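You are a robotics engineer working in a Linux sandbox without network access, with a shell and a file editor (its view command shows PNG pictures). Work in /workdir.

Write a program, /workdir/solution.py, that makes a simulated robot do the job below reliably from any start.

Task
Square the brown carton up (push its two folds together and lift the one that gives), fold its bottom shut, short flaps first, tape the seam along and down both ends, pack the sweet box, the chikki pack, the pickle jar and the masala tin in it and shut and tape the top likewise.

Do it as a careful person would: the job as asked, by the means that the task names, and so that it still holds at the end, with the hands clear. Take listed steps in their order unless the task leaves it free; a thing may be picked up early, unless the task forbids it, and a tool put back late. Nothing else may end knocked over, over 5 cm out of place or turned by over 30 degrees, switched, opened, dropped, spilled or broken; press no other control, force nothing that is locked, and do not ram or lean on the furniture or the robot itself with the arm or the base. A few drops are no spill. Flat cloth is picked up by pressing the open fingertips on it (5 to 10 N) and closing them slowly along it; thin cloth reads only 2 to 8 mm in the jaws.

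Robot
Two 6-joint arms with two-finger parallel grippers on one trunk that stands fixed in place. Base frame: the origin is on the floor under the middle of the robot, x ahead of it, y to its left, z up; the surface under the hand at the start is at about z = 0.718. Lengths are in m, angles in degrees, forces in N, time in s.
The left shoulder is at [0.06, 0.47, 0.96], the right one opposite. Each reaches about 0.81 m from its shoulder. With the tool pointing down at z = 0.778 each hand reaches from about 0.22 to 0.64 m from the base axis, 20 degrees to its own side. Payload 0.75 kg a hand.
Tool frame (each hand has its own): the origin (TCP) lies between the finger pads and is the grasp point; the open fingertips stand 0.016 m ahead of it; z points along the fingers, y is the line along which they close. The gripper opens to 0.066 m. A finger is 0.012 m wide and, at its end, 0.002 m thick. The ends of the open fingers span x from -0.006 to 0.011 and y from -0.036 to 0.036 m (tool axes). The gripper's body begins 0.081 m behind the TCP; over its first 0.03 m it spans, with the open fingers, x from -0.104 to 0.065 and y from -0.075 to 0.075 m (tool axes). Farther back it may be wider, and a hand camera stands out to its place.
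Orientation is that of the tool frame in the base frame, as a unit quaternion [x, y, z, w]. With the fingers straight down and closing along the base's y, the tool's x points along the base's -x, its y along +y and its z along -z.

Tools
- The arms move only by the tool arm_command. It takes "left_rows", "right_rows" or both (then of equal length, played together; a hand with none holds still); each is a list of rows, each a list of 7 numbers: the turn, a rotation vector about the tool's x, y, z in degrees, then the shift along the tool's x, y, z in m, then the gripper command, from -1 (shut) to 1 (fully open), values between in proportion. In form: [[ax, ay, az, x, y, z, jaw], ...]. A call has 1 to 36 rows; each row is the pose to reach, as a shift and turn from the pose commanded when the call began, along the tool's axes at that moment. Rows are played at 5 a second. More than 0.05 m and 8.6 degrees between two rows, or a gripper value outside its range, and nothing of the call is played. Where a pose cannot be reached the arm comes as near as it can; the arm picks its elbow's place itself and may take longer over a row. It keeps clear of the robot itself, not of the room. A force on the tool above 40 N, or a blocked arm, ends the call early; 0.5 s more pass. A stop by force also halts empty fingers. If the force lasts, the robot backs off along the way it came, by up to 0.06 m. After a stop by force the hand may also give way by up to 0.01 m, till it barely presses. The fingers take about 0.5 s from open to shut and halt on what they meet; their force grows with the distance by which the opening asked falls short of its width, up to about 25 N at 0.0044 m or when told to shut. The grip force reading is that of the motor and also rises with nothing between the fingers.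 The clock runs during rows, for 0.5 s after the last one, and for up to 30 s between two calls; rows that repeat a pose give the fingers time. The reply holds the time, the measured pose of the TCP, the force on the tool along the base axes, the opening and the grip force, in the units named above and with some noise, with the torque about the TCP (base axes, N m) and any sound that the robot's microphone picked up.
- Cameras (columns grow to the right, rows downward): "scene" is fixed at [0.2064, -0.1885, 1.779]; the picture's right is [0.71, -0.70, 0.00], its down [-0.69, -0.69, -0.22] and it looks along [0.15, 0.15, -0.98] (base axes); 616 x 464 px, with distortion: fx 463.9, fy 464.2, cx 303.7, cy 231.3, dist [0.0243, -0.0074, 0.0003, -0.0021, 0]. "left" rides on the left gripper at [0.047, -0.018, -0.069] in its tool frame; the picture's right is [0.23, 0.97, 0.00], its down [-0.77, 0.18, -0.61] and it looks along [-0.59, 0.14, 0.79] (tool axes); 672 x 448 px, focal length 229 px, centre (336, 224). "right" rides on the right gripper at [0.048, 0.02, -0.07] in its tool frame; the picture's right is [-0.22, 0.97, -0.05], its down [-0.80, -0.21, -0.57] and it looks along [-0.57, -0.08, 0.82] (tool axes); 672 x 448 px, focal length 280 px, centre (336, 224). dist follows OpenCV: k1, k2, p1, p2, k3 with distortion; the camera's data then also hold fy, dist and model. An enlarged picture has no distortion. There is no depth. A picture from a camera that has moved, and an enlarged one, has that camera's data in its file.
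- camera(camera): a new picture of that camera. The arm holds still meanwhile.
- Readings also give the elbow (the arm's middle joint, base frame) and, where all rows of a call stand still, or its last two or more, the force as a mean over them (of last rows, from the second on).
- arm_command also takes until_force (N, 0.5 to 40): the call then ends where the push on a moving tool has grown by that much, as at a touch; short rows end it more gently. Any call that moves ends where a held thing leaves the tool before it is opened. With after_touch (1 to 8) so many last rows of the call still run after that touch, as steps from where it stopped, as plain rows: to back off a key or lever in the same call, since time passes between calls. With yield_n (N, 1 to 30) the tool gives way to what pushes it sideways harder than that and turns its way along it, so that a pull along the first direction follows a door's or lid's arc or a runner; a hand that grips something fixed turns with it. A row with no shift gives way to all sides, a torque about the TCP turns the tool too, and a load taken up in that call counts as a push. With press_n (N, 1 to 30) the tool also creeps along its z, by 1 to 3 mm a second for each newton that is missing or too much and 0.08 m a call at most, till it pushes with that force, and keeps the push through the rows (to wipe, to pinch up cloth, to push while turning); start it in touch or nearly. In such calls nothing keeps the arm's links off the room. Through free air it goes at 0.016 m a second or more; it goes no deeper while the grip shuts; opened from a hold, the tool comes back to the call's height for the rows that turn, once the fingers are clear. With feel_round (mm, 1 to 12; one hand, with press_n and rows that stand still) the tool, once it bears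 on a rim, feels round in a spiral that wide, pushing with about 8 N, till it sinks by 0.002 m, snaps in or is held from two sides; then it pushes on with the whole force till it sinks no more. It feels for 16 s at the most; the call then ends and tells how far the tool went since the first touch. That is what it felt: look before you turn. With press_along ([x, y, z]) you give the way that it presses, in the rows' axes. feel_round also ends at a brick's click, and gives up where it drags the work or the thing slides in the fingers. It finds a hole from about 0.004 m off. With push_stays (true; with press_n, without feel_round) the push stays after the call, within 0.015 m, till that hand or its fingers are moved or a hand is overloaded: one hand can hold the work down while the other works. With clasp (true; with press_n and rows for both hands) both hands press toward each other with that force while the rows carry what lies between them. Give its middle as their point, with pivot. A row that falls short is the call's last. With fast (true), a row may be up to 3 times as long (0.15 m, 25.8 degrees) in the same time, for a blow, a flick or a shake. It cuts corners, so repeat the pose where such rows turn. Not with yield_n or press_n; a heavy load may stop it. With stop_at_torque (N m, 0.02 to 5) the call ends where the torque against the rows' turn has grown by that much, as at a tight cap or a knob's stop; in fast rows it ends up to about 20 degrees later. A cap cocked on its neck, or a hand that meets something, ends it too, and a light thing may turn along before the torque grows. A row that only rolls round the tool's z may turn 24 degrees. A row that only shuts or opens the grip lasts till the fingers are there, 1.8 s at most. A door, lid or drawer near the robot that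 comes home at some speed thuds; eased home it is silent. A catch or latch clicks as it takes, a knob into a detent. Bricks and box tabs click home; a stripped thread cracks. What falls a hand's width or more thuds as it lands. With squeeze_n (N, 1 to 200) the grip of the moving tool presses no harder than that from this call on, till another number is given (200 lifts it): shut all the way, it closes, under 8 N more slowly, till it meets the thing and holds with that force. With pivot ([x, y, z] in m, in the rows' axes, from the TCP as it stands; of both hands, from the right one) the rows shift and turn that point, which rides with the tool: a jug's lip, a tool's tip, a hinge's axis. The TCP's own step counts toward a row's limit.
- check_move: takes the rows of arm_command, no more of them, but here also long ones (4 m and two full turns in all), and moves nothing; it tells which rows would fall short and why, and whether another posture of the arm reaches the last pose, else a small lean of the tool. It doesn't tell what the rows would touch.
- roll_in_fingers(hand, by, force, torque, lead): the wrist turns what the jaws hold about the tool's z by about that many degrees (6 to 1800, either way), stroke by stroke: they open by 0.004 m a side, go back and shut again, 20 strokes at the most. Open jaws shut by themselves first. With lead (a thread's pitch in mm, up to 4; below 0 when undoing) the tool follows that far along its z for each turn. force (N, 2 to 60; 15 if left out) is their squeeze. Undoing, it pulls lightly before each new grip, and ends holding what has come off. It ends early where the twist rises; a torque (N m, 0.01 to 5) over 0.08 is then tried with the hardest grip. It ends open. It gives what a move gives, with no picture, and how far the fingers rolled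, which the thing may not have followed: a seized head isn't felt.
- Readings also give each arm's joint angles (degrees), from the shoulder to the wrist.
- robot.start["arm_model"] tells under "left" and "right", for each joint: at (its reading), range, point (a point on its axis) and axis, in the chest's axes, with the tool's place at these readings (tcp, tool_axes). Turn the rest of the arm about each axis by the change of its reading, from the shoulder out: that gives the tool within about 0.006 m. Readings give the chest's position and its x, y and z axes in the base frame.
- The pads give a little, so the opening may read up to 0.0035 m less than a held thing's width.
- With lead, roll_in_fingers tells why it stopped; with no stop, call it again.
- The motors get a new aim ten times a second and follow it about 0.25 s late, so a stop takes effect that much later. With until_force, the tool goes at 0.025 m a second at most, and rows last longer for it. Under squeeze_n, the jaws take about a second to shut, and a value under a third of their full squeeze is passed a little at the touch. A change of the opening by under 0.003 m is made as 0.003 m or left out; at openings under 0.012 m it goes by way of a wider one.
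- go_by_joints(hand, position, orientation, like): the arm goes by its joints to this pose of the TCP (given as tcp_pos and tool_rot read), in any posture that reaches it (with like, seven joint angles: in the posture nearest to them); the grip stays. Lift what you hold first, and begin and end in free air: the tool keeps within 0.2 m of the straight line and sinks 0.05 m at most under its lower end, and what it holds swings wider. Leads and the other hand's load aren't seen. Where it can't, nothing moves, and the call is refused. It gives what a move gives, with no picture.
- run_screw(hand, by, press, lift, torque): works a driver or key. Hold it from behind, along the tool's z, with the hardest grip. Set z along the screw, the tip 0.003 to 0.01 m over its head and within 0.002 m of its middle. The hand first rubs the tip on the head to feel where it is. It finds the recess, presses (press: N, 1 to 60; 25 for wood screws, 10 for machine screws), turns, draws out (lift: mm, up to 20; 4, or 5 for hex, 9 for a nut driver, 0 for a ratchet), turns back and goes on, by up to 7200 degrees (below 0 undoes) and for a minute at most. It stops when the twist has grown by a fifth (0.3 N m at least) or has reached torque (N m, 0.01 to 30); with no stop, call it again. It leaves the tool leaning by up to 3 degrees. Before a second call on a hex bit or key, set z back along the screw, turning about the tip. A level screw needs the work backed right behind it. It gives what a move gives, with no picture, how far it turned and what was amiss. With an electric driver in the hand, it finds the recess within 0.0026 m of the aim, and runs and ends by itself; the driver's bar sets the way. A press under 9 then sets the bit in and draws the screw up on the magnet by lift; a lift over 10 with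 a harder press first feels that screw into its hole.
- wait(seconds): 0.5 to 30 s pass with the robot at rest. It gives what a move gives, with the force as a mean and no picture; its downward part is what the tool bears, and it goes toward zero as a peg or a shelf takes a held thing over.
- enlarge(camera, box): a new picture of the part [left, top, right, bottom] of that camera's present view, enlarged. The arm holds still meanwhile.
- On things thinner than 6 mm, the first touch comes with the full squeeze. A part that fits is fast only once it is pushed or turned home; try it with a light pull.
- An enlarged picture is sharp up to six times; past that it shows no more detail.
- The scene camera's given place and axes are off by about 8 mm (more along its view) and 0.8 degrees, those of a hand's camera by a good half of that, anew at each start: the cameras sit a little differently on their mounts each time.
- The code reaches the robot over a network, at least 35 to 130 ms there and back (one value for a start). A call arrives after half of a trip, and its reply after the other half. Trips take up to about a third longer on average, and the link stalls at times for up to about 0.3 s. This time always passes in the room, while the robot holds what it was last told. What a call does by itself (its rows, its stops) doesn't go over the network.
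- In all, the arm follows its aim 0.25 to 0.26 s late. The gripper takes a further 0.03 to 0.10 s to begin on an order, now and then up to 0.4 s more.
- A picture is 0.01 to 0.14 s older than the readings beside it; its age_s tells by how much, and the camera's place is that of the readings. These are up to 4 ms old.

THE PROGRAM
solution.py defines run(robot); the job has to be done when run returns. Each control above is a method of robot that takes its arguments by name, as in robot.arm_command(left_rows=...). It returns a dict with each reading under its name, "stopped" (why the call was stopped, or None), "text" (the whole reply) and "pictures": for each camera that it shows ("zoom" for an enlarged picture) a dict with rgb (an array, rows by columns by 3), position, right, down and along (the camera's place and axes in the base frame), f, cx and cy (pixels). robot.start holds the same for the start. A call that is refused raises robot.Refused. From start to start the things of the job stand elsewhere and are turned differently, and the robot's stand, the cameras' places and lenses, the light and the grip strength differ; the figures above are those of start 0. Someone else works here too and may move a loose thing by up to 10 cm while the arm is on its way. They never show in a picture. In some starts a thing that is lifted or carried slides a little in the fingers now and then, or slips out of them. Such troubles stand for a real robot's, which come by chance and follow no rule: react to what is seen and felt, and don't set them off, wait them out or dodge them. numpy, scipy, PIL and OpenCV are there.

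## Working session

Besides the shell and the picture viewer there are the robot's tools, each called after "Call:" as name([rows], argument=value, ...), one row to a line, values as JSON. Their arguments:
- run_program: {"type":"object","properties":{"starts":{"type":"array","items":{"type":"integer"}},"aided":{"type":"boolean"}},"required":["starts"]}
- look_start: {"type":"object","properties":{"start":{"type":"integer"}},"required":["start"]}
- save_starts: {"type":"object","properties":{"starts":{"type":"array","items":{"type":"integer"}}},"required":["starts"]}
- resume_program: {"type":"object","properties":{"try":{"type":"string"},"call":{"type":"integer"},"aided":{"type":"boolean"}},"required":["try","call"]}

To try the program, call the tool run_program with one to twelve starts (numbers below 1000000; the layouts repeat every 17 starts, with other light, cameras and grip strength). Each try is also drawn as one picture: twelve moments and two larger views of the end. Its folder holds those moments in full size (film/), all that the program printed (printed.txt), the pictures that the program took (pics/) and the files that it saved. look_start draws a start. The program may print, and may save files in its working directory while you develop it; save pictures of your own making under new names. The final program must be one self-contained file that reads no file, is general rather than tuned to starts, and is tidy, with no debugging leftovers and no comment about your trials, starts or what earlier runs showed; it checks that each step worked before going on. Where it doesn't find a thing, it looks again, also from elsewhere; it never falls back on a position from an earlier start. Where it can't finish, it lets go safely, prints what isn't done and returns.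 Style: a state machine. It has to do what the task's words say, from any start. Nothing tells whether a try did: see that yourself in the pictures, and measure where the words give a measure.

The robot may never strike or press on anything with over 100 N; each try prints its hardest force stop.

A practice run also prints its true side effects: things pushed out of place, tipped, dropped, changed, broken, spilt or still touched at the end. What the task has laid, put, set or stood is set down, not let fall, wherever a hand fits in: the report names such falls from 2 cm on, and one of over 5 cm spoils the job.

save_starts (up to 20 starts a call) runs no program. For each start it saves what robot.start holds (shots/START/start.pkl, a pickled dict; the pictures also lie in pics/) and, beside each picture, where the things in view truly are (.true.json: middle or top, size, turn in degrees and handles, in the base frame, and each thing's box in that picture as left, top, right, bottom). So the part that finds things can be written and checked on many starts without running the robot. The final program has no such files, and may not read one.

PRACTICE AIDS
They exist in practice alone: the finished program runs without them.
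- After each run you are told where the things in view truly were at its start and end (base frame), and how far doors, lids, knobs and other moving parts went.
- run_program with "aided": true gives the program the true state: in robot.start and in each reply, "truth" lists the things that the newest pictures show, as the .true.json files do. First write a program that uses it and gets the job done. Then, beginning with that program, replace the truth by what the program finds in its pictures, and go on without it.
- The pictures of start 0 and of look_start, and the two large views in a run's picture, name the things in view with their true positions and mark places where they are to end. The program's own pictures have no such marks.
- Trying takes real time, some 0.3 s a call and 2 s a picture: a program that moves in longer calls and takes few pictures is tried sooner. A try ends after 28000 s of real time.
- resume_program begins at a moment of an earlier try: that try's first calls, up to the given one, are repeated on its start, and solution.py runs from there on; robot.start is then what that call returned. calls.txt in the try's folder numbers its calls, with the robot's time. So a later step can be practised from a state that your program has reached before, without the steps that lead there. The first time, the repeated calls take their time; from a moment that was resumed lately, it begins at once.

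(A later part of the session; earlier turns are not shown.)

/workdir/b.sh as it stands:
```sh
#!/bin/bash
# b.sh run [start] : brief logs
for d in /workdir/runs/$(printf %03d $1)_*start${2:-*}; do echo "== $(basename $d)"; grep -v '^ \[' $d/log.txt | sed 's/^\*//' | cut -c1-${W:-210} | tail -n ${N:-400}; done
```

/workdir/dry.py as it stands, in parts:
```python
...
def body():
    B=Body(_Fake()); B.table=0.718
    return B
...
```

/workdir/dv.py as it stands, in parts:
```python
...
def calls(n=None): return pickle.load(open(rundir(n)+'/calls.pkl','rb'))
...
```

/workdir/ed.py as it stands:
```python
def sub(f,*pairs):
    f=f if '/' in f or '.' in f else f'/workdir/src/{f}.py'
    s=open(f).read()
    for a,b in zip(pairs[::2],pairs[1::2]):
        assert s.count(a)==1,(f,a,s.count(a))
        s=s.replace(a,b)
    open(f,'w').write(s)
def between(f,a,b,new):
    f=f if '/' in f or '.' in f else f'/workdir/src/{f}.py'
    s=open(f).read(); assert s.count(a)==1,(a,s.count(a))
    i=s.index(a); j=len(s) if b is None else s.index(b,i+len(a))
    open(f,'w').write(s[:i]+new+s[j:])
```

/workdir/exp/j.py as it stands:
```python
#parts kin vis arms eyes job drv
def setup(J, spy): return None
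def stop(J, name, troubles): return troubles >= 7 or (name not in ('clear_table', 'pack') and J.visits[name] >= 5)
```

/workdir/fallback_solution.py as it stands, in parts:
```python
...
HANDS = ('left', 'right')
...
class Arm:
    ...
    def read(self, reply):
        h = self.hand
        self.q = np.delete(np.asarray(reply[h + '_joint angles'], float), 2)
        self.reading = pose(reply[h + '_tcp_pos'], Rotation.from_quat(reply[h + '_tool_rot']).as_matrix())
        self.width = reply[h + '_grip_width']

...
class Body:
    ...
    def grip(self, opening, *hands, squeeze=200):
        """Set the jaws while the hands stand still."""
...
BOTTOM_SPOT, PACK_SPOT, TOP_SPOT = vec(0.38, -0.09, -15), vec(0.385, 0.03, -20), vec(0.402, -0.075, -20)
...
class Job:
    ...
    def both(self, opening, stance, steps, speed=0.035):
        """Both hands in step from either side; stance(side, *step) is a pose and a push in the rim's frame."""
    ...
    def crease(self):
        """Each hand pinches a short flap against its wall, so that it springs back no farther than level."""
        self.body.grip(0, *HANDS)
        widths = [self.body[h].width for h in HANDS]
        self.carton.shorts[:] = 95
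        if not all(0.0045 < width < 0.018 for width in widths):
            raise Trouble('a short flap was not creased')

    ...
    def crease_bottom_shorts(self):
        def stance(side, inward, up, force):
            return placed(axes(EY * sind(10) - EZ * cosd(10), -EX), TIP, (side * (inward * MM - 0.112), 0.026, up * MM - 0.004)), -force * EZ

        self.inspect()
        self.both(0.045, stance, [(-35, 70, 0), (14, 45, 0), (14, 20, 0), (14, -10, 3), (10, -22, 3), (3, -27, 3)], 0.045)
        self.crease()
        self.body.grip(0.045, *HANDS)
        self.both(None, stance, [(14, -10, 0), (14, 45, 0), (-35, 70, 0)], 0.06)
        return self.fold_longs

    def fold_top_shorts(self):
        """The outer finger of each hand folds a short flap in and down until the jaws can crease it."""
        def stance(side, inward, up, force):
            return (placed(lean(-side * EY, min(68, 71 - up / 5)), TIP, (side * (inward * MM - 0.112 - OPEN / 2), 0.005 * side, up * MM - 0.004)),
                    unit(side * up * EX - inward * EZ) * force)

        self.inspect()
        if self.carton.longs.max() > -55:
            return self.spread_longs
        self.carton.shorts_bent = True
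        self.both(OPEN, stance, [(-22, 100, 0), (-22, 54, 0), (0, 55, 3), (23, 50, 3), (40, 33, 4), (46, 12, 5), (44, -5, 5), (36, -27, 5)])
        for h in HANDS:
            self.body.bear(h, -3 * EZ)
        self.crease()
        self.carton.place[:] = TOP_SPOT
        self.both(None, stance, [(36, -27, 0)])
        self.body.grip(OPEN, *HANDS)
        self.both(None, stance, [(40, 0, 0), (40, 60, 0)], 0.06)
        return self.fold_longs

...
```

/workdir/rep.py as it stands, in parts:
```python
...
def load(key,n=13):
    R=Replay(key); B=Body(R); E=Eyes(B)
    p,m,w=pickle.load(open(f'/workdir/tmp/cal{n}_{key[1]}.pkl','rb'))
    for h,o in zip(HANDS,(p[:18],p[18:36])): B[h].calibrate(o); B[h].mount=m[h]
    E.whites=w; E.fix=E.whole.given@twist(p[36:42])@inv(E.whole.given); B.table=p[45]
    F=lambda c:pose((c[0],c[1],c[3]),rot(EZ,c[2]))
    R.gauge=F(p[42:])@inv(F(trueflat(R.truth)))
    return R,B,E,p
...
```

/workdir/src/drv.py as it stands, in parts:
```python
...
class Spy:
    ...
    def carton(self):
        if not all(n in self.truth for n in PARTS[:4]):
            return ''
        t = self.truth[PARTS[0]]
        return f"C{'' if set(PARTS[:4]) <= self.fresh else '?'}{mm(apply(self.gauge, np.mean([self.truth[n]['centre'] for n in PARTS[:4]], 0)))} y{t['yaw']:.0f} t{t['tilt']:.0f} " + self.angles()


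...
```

```bash
cd /workdir && grep -n "_SPOT =\|_SPOT," src/job.py | head -5; grep -n "    def grip" -A22 src/arms.py; sed -n 378,390p src/job.py; cat > tmp/fl2.py <<'EOF'
import pickle,glob,sys
for n,d in enumerate(sorted(glob.glob(f'/workdir/runs/{int(sys.argv[1]):03d}_start*'))):
    C=pickle.load(open(d+'/calls.pkl','rb'))
    def ang(r,w): return [round(t['now']) for t in r.get('truth') or () if w+' flap' in t['name'] and ('left' in t['name'] or 'right' in t['name'])]
    for w in ('bottom','top')[n>=int(sys.argv[2]):]:
        I=[i for i,c in enumerate(C) if max(ang(c[2],w),default=0)>160]
        if not I: continue
        print(d[-3:],w[0],' | '.join(f"{i} {C[i][2]['time_s']-C[i-1][2]['time_s']:.1f}s w{C[i][2]['left_grip_width']*1000:.1f},{C[i][2]['right_grip_width']*1000:.1f} {ang(C[i][2],w)}" for i in range(I[0],I[0]+int(sys.argv[3]))))
EOF
python3 tmp/fl2.py 83 2 2; python3 - <<'EOF'
import pickle
for s in (513,520):
    M=pickle.load(open(f'/workdir/runs/083_start{s}/marks.pkl','rb')); print({k:v[0] for k,v in M.items()})
EOF
grep -a "== .*fold_top" runs/083_start513/log.txt runs/083_start520/log.txt | cut -c1-200
```

```text
11:FLAT_SPOT, STAND_SPOT = vec(0.43, -0.07, -90), vec(0.39, -0.04, -90)
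12:BOTTOM_SPOT, PACK_SPOT, TOP_SPOT = vec(0.38, -0.09, -15), vec(0.385, 0.03, -20), vec(0.402, -0.075, -20)
41:        self.open_carton = [box_of(part) for part in Carton(PACK_SPOT, 90, ON_BOTTOM, (-77, 0, -77, 0), (90,) * 4).parts(TABLE)]
290:                 for x, y, yaw in (BOTTOM_SPOT, PACK_SPOT, TOP_SPOT) for a, b in ((0.13, 0.11), (0.18, 0.045), (0.05, 0.225))]
602:        self.expect(Carton(STAND_SPOT, 180 - self.carton.opening, ON_FLAPS))
235:    def grip(self, opening, *hands, squeeze=200):
236-        """Set the jaws while the hands stand still."""
237-        jaw = min(2 * opening / OPEN - 1, 1.0)
238-        hands = [h for h in hands if self[h].jaw != jaw]
239-        for h in hands:
240-            self[h].jaw = jaw
241-        if hands:
242-            self.play({h: [self[h].goal] * (4 if opening else 7) for h in hands}, squeeze_n=squeeze)
243-
244-    def bear(self, hand, force=(0, 0, 0), at=TIP):
245-        """From the next move on, lean on what the tool's point `at` touches with about this force."""
246-        self[hand].push = (np.asarray(force, float), at)
247-
248-    def room(self, hand, q, width=None, skip=(), also=()):
249-        """The least distance between the arm in posture q and everything else."""
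250-        balls = self[hand].balls(q, width)
251-        other = self[HANDS[hand == 'left']]
252-        gaps = [box_gap(balls, box) for name, boxes in self.things.items() if name not in skip for box in boxes]
253-        gaps += [box_gap(balls, PLATFORM) - 0.005, *(box_gap(balls, box) for box in also)]
254-        if 'table' not in skip:
255-            gaps.append((balls[:, 2] - balls[:, 3]).min() - self.table)
256-        if 'arm' not in skip:
257-            gaps.append(ball_gap(balls, other.balls(other.goal)) - 0.01)
    def both(self, opening, stance, steps, speed=0.035):
        """Both hands in step from either side; stance(side, *step) is a pose and a push in the rim's frame."""
        K = self.frame
        if opening is not None:
            self.approach(opening, **{h: [K @ stance(SIDE[h], *step)[0] for step in steps] for h in HANDS})
            steps = steps[1:]
        for step in steps:
            goals = {}
            for h in HANDS:
                T, push = stance(SIDE[h], *step)
                goals[h] = K @ T
                self.body.bear(h, K[:3, :3] @ push)
            self.body.move(**goals, speed=speed, spin=22)
510 b 267 2.3s w7.0,6.4 [172, 172] | 268 1.6s w45.4,45.8 [144, 142]
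510 t 585 2.0s w7.0,6.9 [172, 172] | 586 4.1s w6.9,6.7 [172, 172]
513 b 301 2.3s w7.0,6.0 [172, 172] | 302 1.8s w45.1,45.1 [141, 139]
513 t 615 2.0s w6.7,7.0 [172, 172] | 616 3.7s w6.5,7.0 [172, 172]
514 t 621 2.0s w7.3,7.4 [172, 172] | 622 3.7s w7.1,7.4 [172, 172]
515 t 612 2.1s w6.5,7.1 [172, 172] | 613 4.1s w6.5,7.1 [172, 172]
516 t 693 2.0s w6.8,7.1 [172, 172] | 694 3.9s w6.8,7.1 [172, 172]
517 t 700 1.9s w7.1,6.9 [172, 172] | 701 3.9s w6.9,6.9 [172, 172]
518 t 614 1.9s w7.1,7.1 [172, 172] | 615 4.0s w6.8,7.1 [172, 172]
519 t 634 2.0s w6.8,6.8 [172, 172] | 635 3.9s w6.6,6.6 [172, 172]
520 t 640 1.9s w6.9,7.1 [172, 172] | 641 3.6s w6.7,7.0 [172, 172]
521 t 607 2.0s w6.7,7.3 [172, 172] | 608 4.0s w6.7,7.3 [172, 172]
524 t 667 2.0s w6.6,7.4 [172, 172] | 668 3.9s w6.6,7.3 [172, 172]
{'1': 50, '2': 69, '3': 86, '4': 103, '5': 120, '6': 120, '7': 136, '8': 136, '9': 153, '10': 153, '11': 156, '12': 194, '13': 237, '14': 242, '15': 252, '16': 279, '17': 286, '18': 306, '19': 320, '20': 339, '21': 351, '22': 416, '23': 427, '24': 448, '25': 472, '26': 477, '27': 501, '28': 532, '29': 563, '30': 594, '31': 597, '32': 620, '33': 647, '34': 658, '35': 728, '36': 739, '37': 754}
{'1': 52, '2': 71, '3': 89, '4': 106, '5': 106, '6': 121, '7': 121, '8': 138, '9': 138, '10': 141, '11': 174, '12': 217, '13': 222, '14': 232, '15': 259, '16': 266, '17': 284, '18': 298, '19': 319, '20': 330, '21': 393, '22': 404, '23': 426, '24': 449, '25': 454, '26': 480, '27': 507, '28': 530, '29': 557, '30': 589, '31': 622, '32': 625, '33': 645, '34': 670, '35': 682, '36': 749, '37': 760, '38': 776}
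```

```bash
cd /workdir && python3 - <<'EOF'
exec(open('ed.py').read())
sub('job','''        """The outer finger of each hand folds a short flap in and down until the jaws can crease it."""''',
'''        """One finger of each hand folds a short flap in and down until the jaws can crease it; they then slide the carton over for taping.

        They ease off for the slide, since a flap that stays pinched sets below level."""''',
'''        self.crease()
        self.carton.place[:] = TOP_SPOT
        self.both(None, stance, [(36, -27, 0)])''','''        self.crease()
        self.body.grip(0.014, *HANDS)
        self.carton.place[:] = TOP_SPOT
        self.both(None, stance, [(40, -27, 0)])''')
EOF
./mk.py exp/j.py 83:513 31; cat mk.py | head -30
```

```text
resume runs/083_start513 call 597
#!/usr/bin/env python3
"""mk.py exp.py [run mark] : build solution.py from parts"""
import sys,pickle,glob,re
exp=open(sys.argv[1]).read()
m=re.match(r'#parts (.*)',exp)
parts=m.group(1).split() if m else ['kin','arms0','dev']
src=''.join(open(f'src/{p}.py').read() for p in parts)
call0,state=0,None
if len(sys.argv)>2:
    n,_,st=sys.argv[2].partition(':'); d=glob.glob(f'runs/{int(n):03d}_*'+(f'start{st}' if st else ''))[0]
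    call0,state=pickle.load(open(d+'/marks.pkl','rb'))[sys.argv[3]]
    print('resume',d,'call',call0)
src+=f'\nCALL0={call0}\nSTATE={state!r}\n'+exp
open('solution.py','w').write(src)
compile(src,'solution.py','exec')
```

Call:
resume_program(try="083_start513", call=597, aided=true)

```text
start 513: the program ran to its end; ended at 1354 s after 148 calls; force stops 0; side effects: none; picture: runs/086_start513/film.png
truly, at the start (base frame, m): brown carton middle [0.3, -0.236, 0.719], turned -107.0 degrees; sweet box middle [0.39, 0.087, 0.735], turned 22.0 degrees; brown carton inside top [0.253, -0.221, 0.796], turned -107.0 degrees; chikki pack middle [0.502, 0.004, 0.73], turned -170.0 degrees; pickle jar middle [0.365, 0.273, 0.746], turned 153.0 degrees; masala tin middle [0.415, -0.011, 0.741], turned 92.0 degrees; brown carton back top flap middle [0.345, -0.407, 0.728], turned to 0.0 degrees (shut 90.0, open 0.0); brown carton back wall middle [0.255, -0.379, 0.728], turned to 178.0 degrees (shut 90.0, open 0.0); brown carton front top flap middle [0.389, -0.264, 0.719], turned to 0.0 degrees (shut 90.0, open 0.0); brown carton left top flap middle [0.396, -0.229, 0.726], turned to 0.0 degrees (shut 90.0, open 0.0); brown carton left wall middle [0.31, -0.202, 0.726], turned to 2.0 degrees (shut 90.0, open 0.0); brown carton back bottom flap middle [0.166, -0.351, 0.728], turned to 0.0 degrees (shut 90.0, open 0.0); red tape gun middle [0.34, -0.58, 0.746], turned 1.0 degrees; brown carton front bottom flap middle [0.21, -0.208, 0.719], turned to 0.0 degrees (shut 90.0, open 0.0); brown carton left bottom flap middle [0.224, -0.176, 0.726], turned to 0.0 degrees (shut 90.0, open 0.0); leaflet middle [0.7, -0.212, 0.85], turned -100.0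 degrees
truly, at the end (base frame, m): brown carton middle [0.385, -0.15, 0.775], turned 161.0 degrees; red tape gun middle [0.342, -0.583, 0.746], turned 1.0 degrees
truly, parts that move: brown carton back top flap turns from 90 (shut) to 0 (open) degrees: 0 at the start, -152.3 to 90.5 on the way, 90.4 at the end; brown carton back wall turns from 90 (shut) to 0 (open) degrees: 178 at the start, 45 to 178 on the way, 92.5 at the end; brown carton front top flap turns from 90 (shut) to 0 (open) degrees: 0 at the start, -148.9 to 90.5 on the way, 90.4 at the end; brown carton left top flap turns from 90 (shut) to 0 (open) degrees: 0 at the start, -1.3 to 172 on the way, 95.6 at the end; brown carton left wall turns from 90 (shut) to 0 (open) degrees: 2 at the start, 2 to 135 on the way, 87.5 at the end; brown carton back bottom flap turns from 90 (shut) to 0 (open) degrees: 0 at the start, -6.3 to 90.5 on the way, 90.1 at the end; brown carton front bottom flap turns from 90 (shut) to 0 (open) degrees: 0 at the start, -6 to 90.5 on the way, 90.1 at the end; brown carton left bottom flap turns from 90 (shut) to 0 (open) degrees: 0 at the start, 0 to 172 on the way, 89.8 at the end
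```

```bash
cd /workdir && python3 tmp/fl2.py 86 0 7; ./b.sh 86 | cut -c1-220 | head -30
```

```text
513 t 16 2.1s w6.7,7.2 [172, 172] | 17 1.6s w13.9,14.4 [164, 163] | 18 3.9s w14.6,14.6 [157, 157] | 19 1.8s w65.5,65.5 [126, 126] | 20 1.3s w65.5,65.5 [96, 97] | 21 1.6s w65.5,65.5 [95, 96] | 22 3.3s w65.5,65.5 [96, 95]
== 086_start513
[597] #31 fold_top_shorts t=0
[602]   see8 p1 (386 28) [-20  88 -82   0 -81   0] s0.92 err(1 -1 0) max3 | BBF=90 BTF=-79 FBF=90? FTF=-77 LBF=90? LW=88? RBF=90
[619] #32 fold_longs t=1128
[624]   see8 p5 (403 -74) [-19  87 -80  97 -76  95] s0.95 err(-0 -0 0) max3 | BBF=90? BTF=-79 FBF=90 FTF=-77 LBF=90? LTF=96 LW=88 RBF=90 RTF=95
[644]   see8 p9 (402 -75) [-19  87  91  96  92  95] s0.97 err(-0 -1 1) max3 | BBF=90 BTF=90 FBF=90 FTF=90 LBF=90 LTF=96 LW=88 RBF=90 RTF=95
[644] #33 take_gun t=1174
[644]   reach tape gun right (378 -598) tilt 44
[655] #34 tape t=1194
[660]   held p15 tape gun s0.70 (1 1 1) [ 0.2 -7.2 -0.3] err (0 -2 0)
[662]   held p16 tape gun s0.74 (1 1 1) [ 0.2 -7.2 -0.3] err (1 -1 0)
[673]   held p18 tape gun s0.81 (-2 1 -0) [-0.1 -1.2 -0.5] err (0 -2 -0)
[683]   held p19 tape gun s0.80 (-2 0 -1) [-0.1 -1.9 -0.2] err (0 -2 0)
[697]   held p21 tape gun s0.83 (-1 0 -0) [-0.3 -1.6 -0.2] err (-1 -2 0)
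[704] HEARD snap
[711]   held p22 tape gun s0.84 (-2 0 -1) [ 0.5 -1.1 -0. ] err (1 0 1)
[715] #35 check_tape t=1296
[720]   see8 p23 (402 -75) [-19  87  95  96  91  95] s0.90 err(-0 -0 0) max2 | BBF=90? BTF=90 FBF=90? FTF=90 LBF=90? LTF=96 LW=88 RBF=90? RTF=95
[720]   tape p23 [96 97 94 95 95 95 92 93 90 87 85]
[722]   tape p26 [80 78 76]
[725]   tape p27 [35 35 30]
[726] #36 finish t=1322
[726]   reach tape gun right (380 -599) tilt 0
[743] #37 finish t=1346
[745] undone 0
```

```bash
cd /workdir && python3 - <<'EOF'
exec(open('ed.py').read())
sub('job','''        """Each hand pinches a short flap against its wall, so that it springs back no farther than level."""
        self.body.grip(0, *HANDS)''','''        """Each hand briefly pinches a short flap against its wall, so that it springs back no farther than level."""
        self.body.grip(0.001, *HANDS)''','''        self.carton.shorts[:] = 95
''','''        self.carton.shorts[:] = 93
''')
EOF
./mk.py exp/j.py 83:513 31
```

```text
resume runs/083_start513 call 597
```

Call:
resume_program(try="083_start513", call=597, aided=true)

```text
start 513: the program ran to its end; ended at 1353 s after 149 calls; force stops 0; side effects: none; picture: runs/087_start513/film.png
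truly, at the start (base frame, m): brown carton middle [0.3, -0.236, 0.719], turned -107.0 degrees; sweet box middle [0.39, 0.087, 0.735], turned 22.0 degrees; brown carton inside top [0.253, -0.221, 0.796], turned -107.0 degrees; chikki pack middle [0.502, 0.004, 0.73], turned -170.0 degrees; pickle jar middle [0.365, 0.273, 0.746], turned 153.0 degrees; masala tin middle [0.415, -0.011, 0.741], turned 92.0 degrees; brown carton back top flap middle [0.345, -0.407, 0.728], turned to 0.0 degrees (shut 90.0, open 0.0); brown carton back wall middle [0.255, -0.379, 0.728], turned to 178.0 degrees (shut 90.0, open 0.0); brown carton front top flap middle [0.389, -0.264, 0.719], turned to 0.0 degrees (shut 90.0, open 0.0); brown carton left top flap middle [0.396, -0.229, 0.726], turned to 0.0 degrees (shut 90.0, open 0.0); brown carton left wall middle [0.31, -0.202, 0.726], turned to 2.0 degrees (shut 90.0, open 0.0); brown carton back bottom flap middle [0.166, -0.351, 0.728], turned to 0.0 degrees (shut 90.0, open 0.0); red tape gun middle [0.34, -0.58, 0.746], turned 1.0 degrees; brown carton front bottom flap middle [0.21, -0.208, 0.719], turned to 0.0 degrees (shut 90.0, open 0.0); brown carton left bottom flap middle [0.224, -0.176, 0.726], turned to 0.0 degrees (shut 90.0, open 0.0); leaflet middle [0.7, -0.212, 0.85], turned -100.0 degrees
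truly, at the end (base frame, m): brown carton middle [0.385, -0.15, 0.775], turned 161.0 degrees; red tape gun middle [0.34, -0.583, 0.746], turned 1.0 degrees
truly, parts that move: brown carton back top flap turns from 90 (shut) to 0 (open) degrees: 0 at the start, -78.8 to 90.4 on the way, 90.4 at the end; brown carton back wall turns from 90 (shut) to 0 (open) degrees: 178 at the start, 92.5 to 178 on the way, 92.5 at the end; brown carton front top flap turns from 90 (shut) to 0 (open) degrees: 0 at the start, -77.1 to 90.4 on the way, 90.4 at the end; brown carton left top flap turns from 90 (shut) to 0 (open) degrees: 0 at the start, -1.3 to 172 on the way, 94.6 at the end; brown carton left wall turns from 90 (shut) to 0 (open) degrees: 2 at the start, 2 to 87.5 on the way, 87.5 at the end; brown carton back bottom flap turns from 90 (shut) to 0 (open) degrees: 0 at the start, 0 to 90.3 on the way, 90.1 at the end; brown carton front bottom flap turns from 90 (shut) to 0 (open) degrees: 0 at the start, 0 to 90.3 on the way, 90.1 at the end; brown carton left bottom flap turns from 90 (shut) to 0 (open) degrees: 0 at the start, 0 to 90 on the way, 89.8 at the end
```

```bash
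cd /workdir && python3 tmp/fl2.py 87 0 7; ./b.sh 87 | grep -a '!!\|undone\|Error\|tape p' | cut -c1-200; ./build.sh && diff solution.py old/solution_085.py
```

```text
513 t 16 1.5s w6.7,7.4 [172, 172] | 17 1.7s w13.9,14.9 [164, 163] | 18 3.8s w14.6,14.9 [158, 156] | 19 1.9s w65.5,65.8 [126, 126] | 20 1.2s w65.5,65.8 [97, 95] | 21 1.7s w65.5,65.8 [94, 95] | 22 3.2s w65.5,65.8 [95, 94]
[722]   tape p23 [99 95 95 94 97 95 96 93 89 83 83]
[724]   tape p26 [87 84 79]
[727]   tape p27 [36 41 35]
[746] undone 0
2180 lines, longest 165 31 over 140
1830,1831c1830,1831
<         """Each hand briefly pinches a short flap against its wall, so that it springs back no farther than level."""
<         self.body.grip(0.001, *HANDS)
---
>         """Each hand pinches a short flap against its wall, so that it springs back no farther than level."""
>         self.body.grip(0, *HANDS)
1833c1833
<         self.carton.shorts[:] = 93
---
>         self.carton.shorts[:] = 95
1868,1870c1868
<         """One finger of each hand folds a short flap in and down until the jaws can crease it; they then slide the carton over for taping.
< 
<         They ease off for the slide, since a flap that stays pinched sets below level."""
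---
>         """The outer finger of each hand folds a short flap in and down until the jaws can crease it."""
1883d1880
<         self.body.grip(0.014, *HANDS)
1885c1882
<         self.both(None, stance, [(40, -27, 0)])
---
>         self.both(None, stance, [(36, -27, 0)])
```

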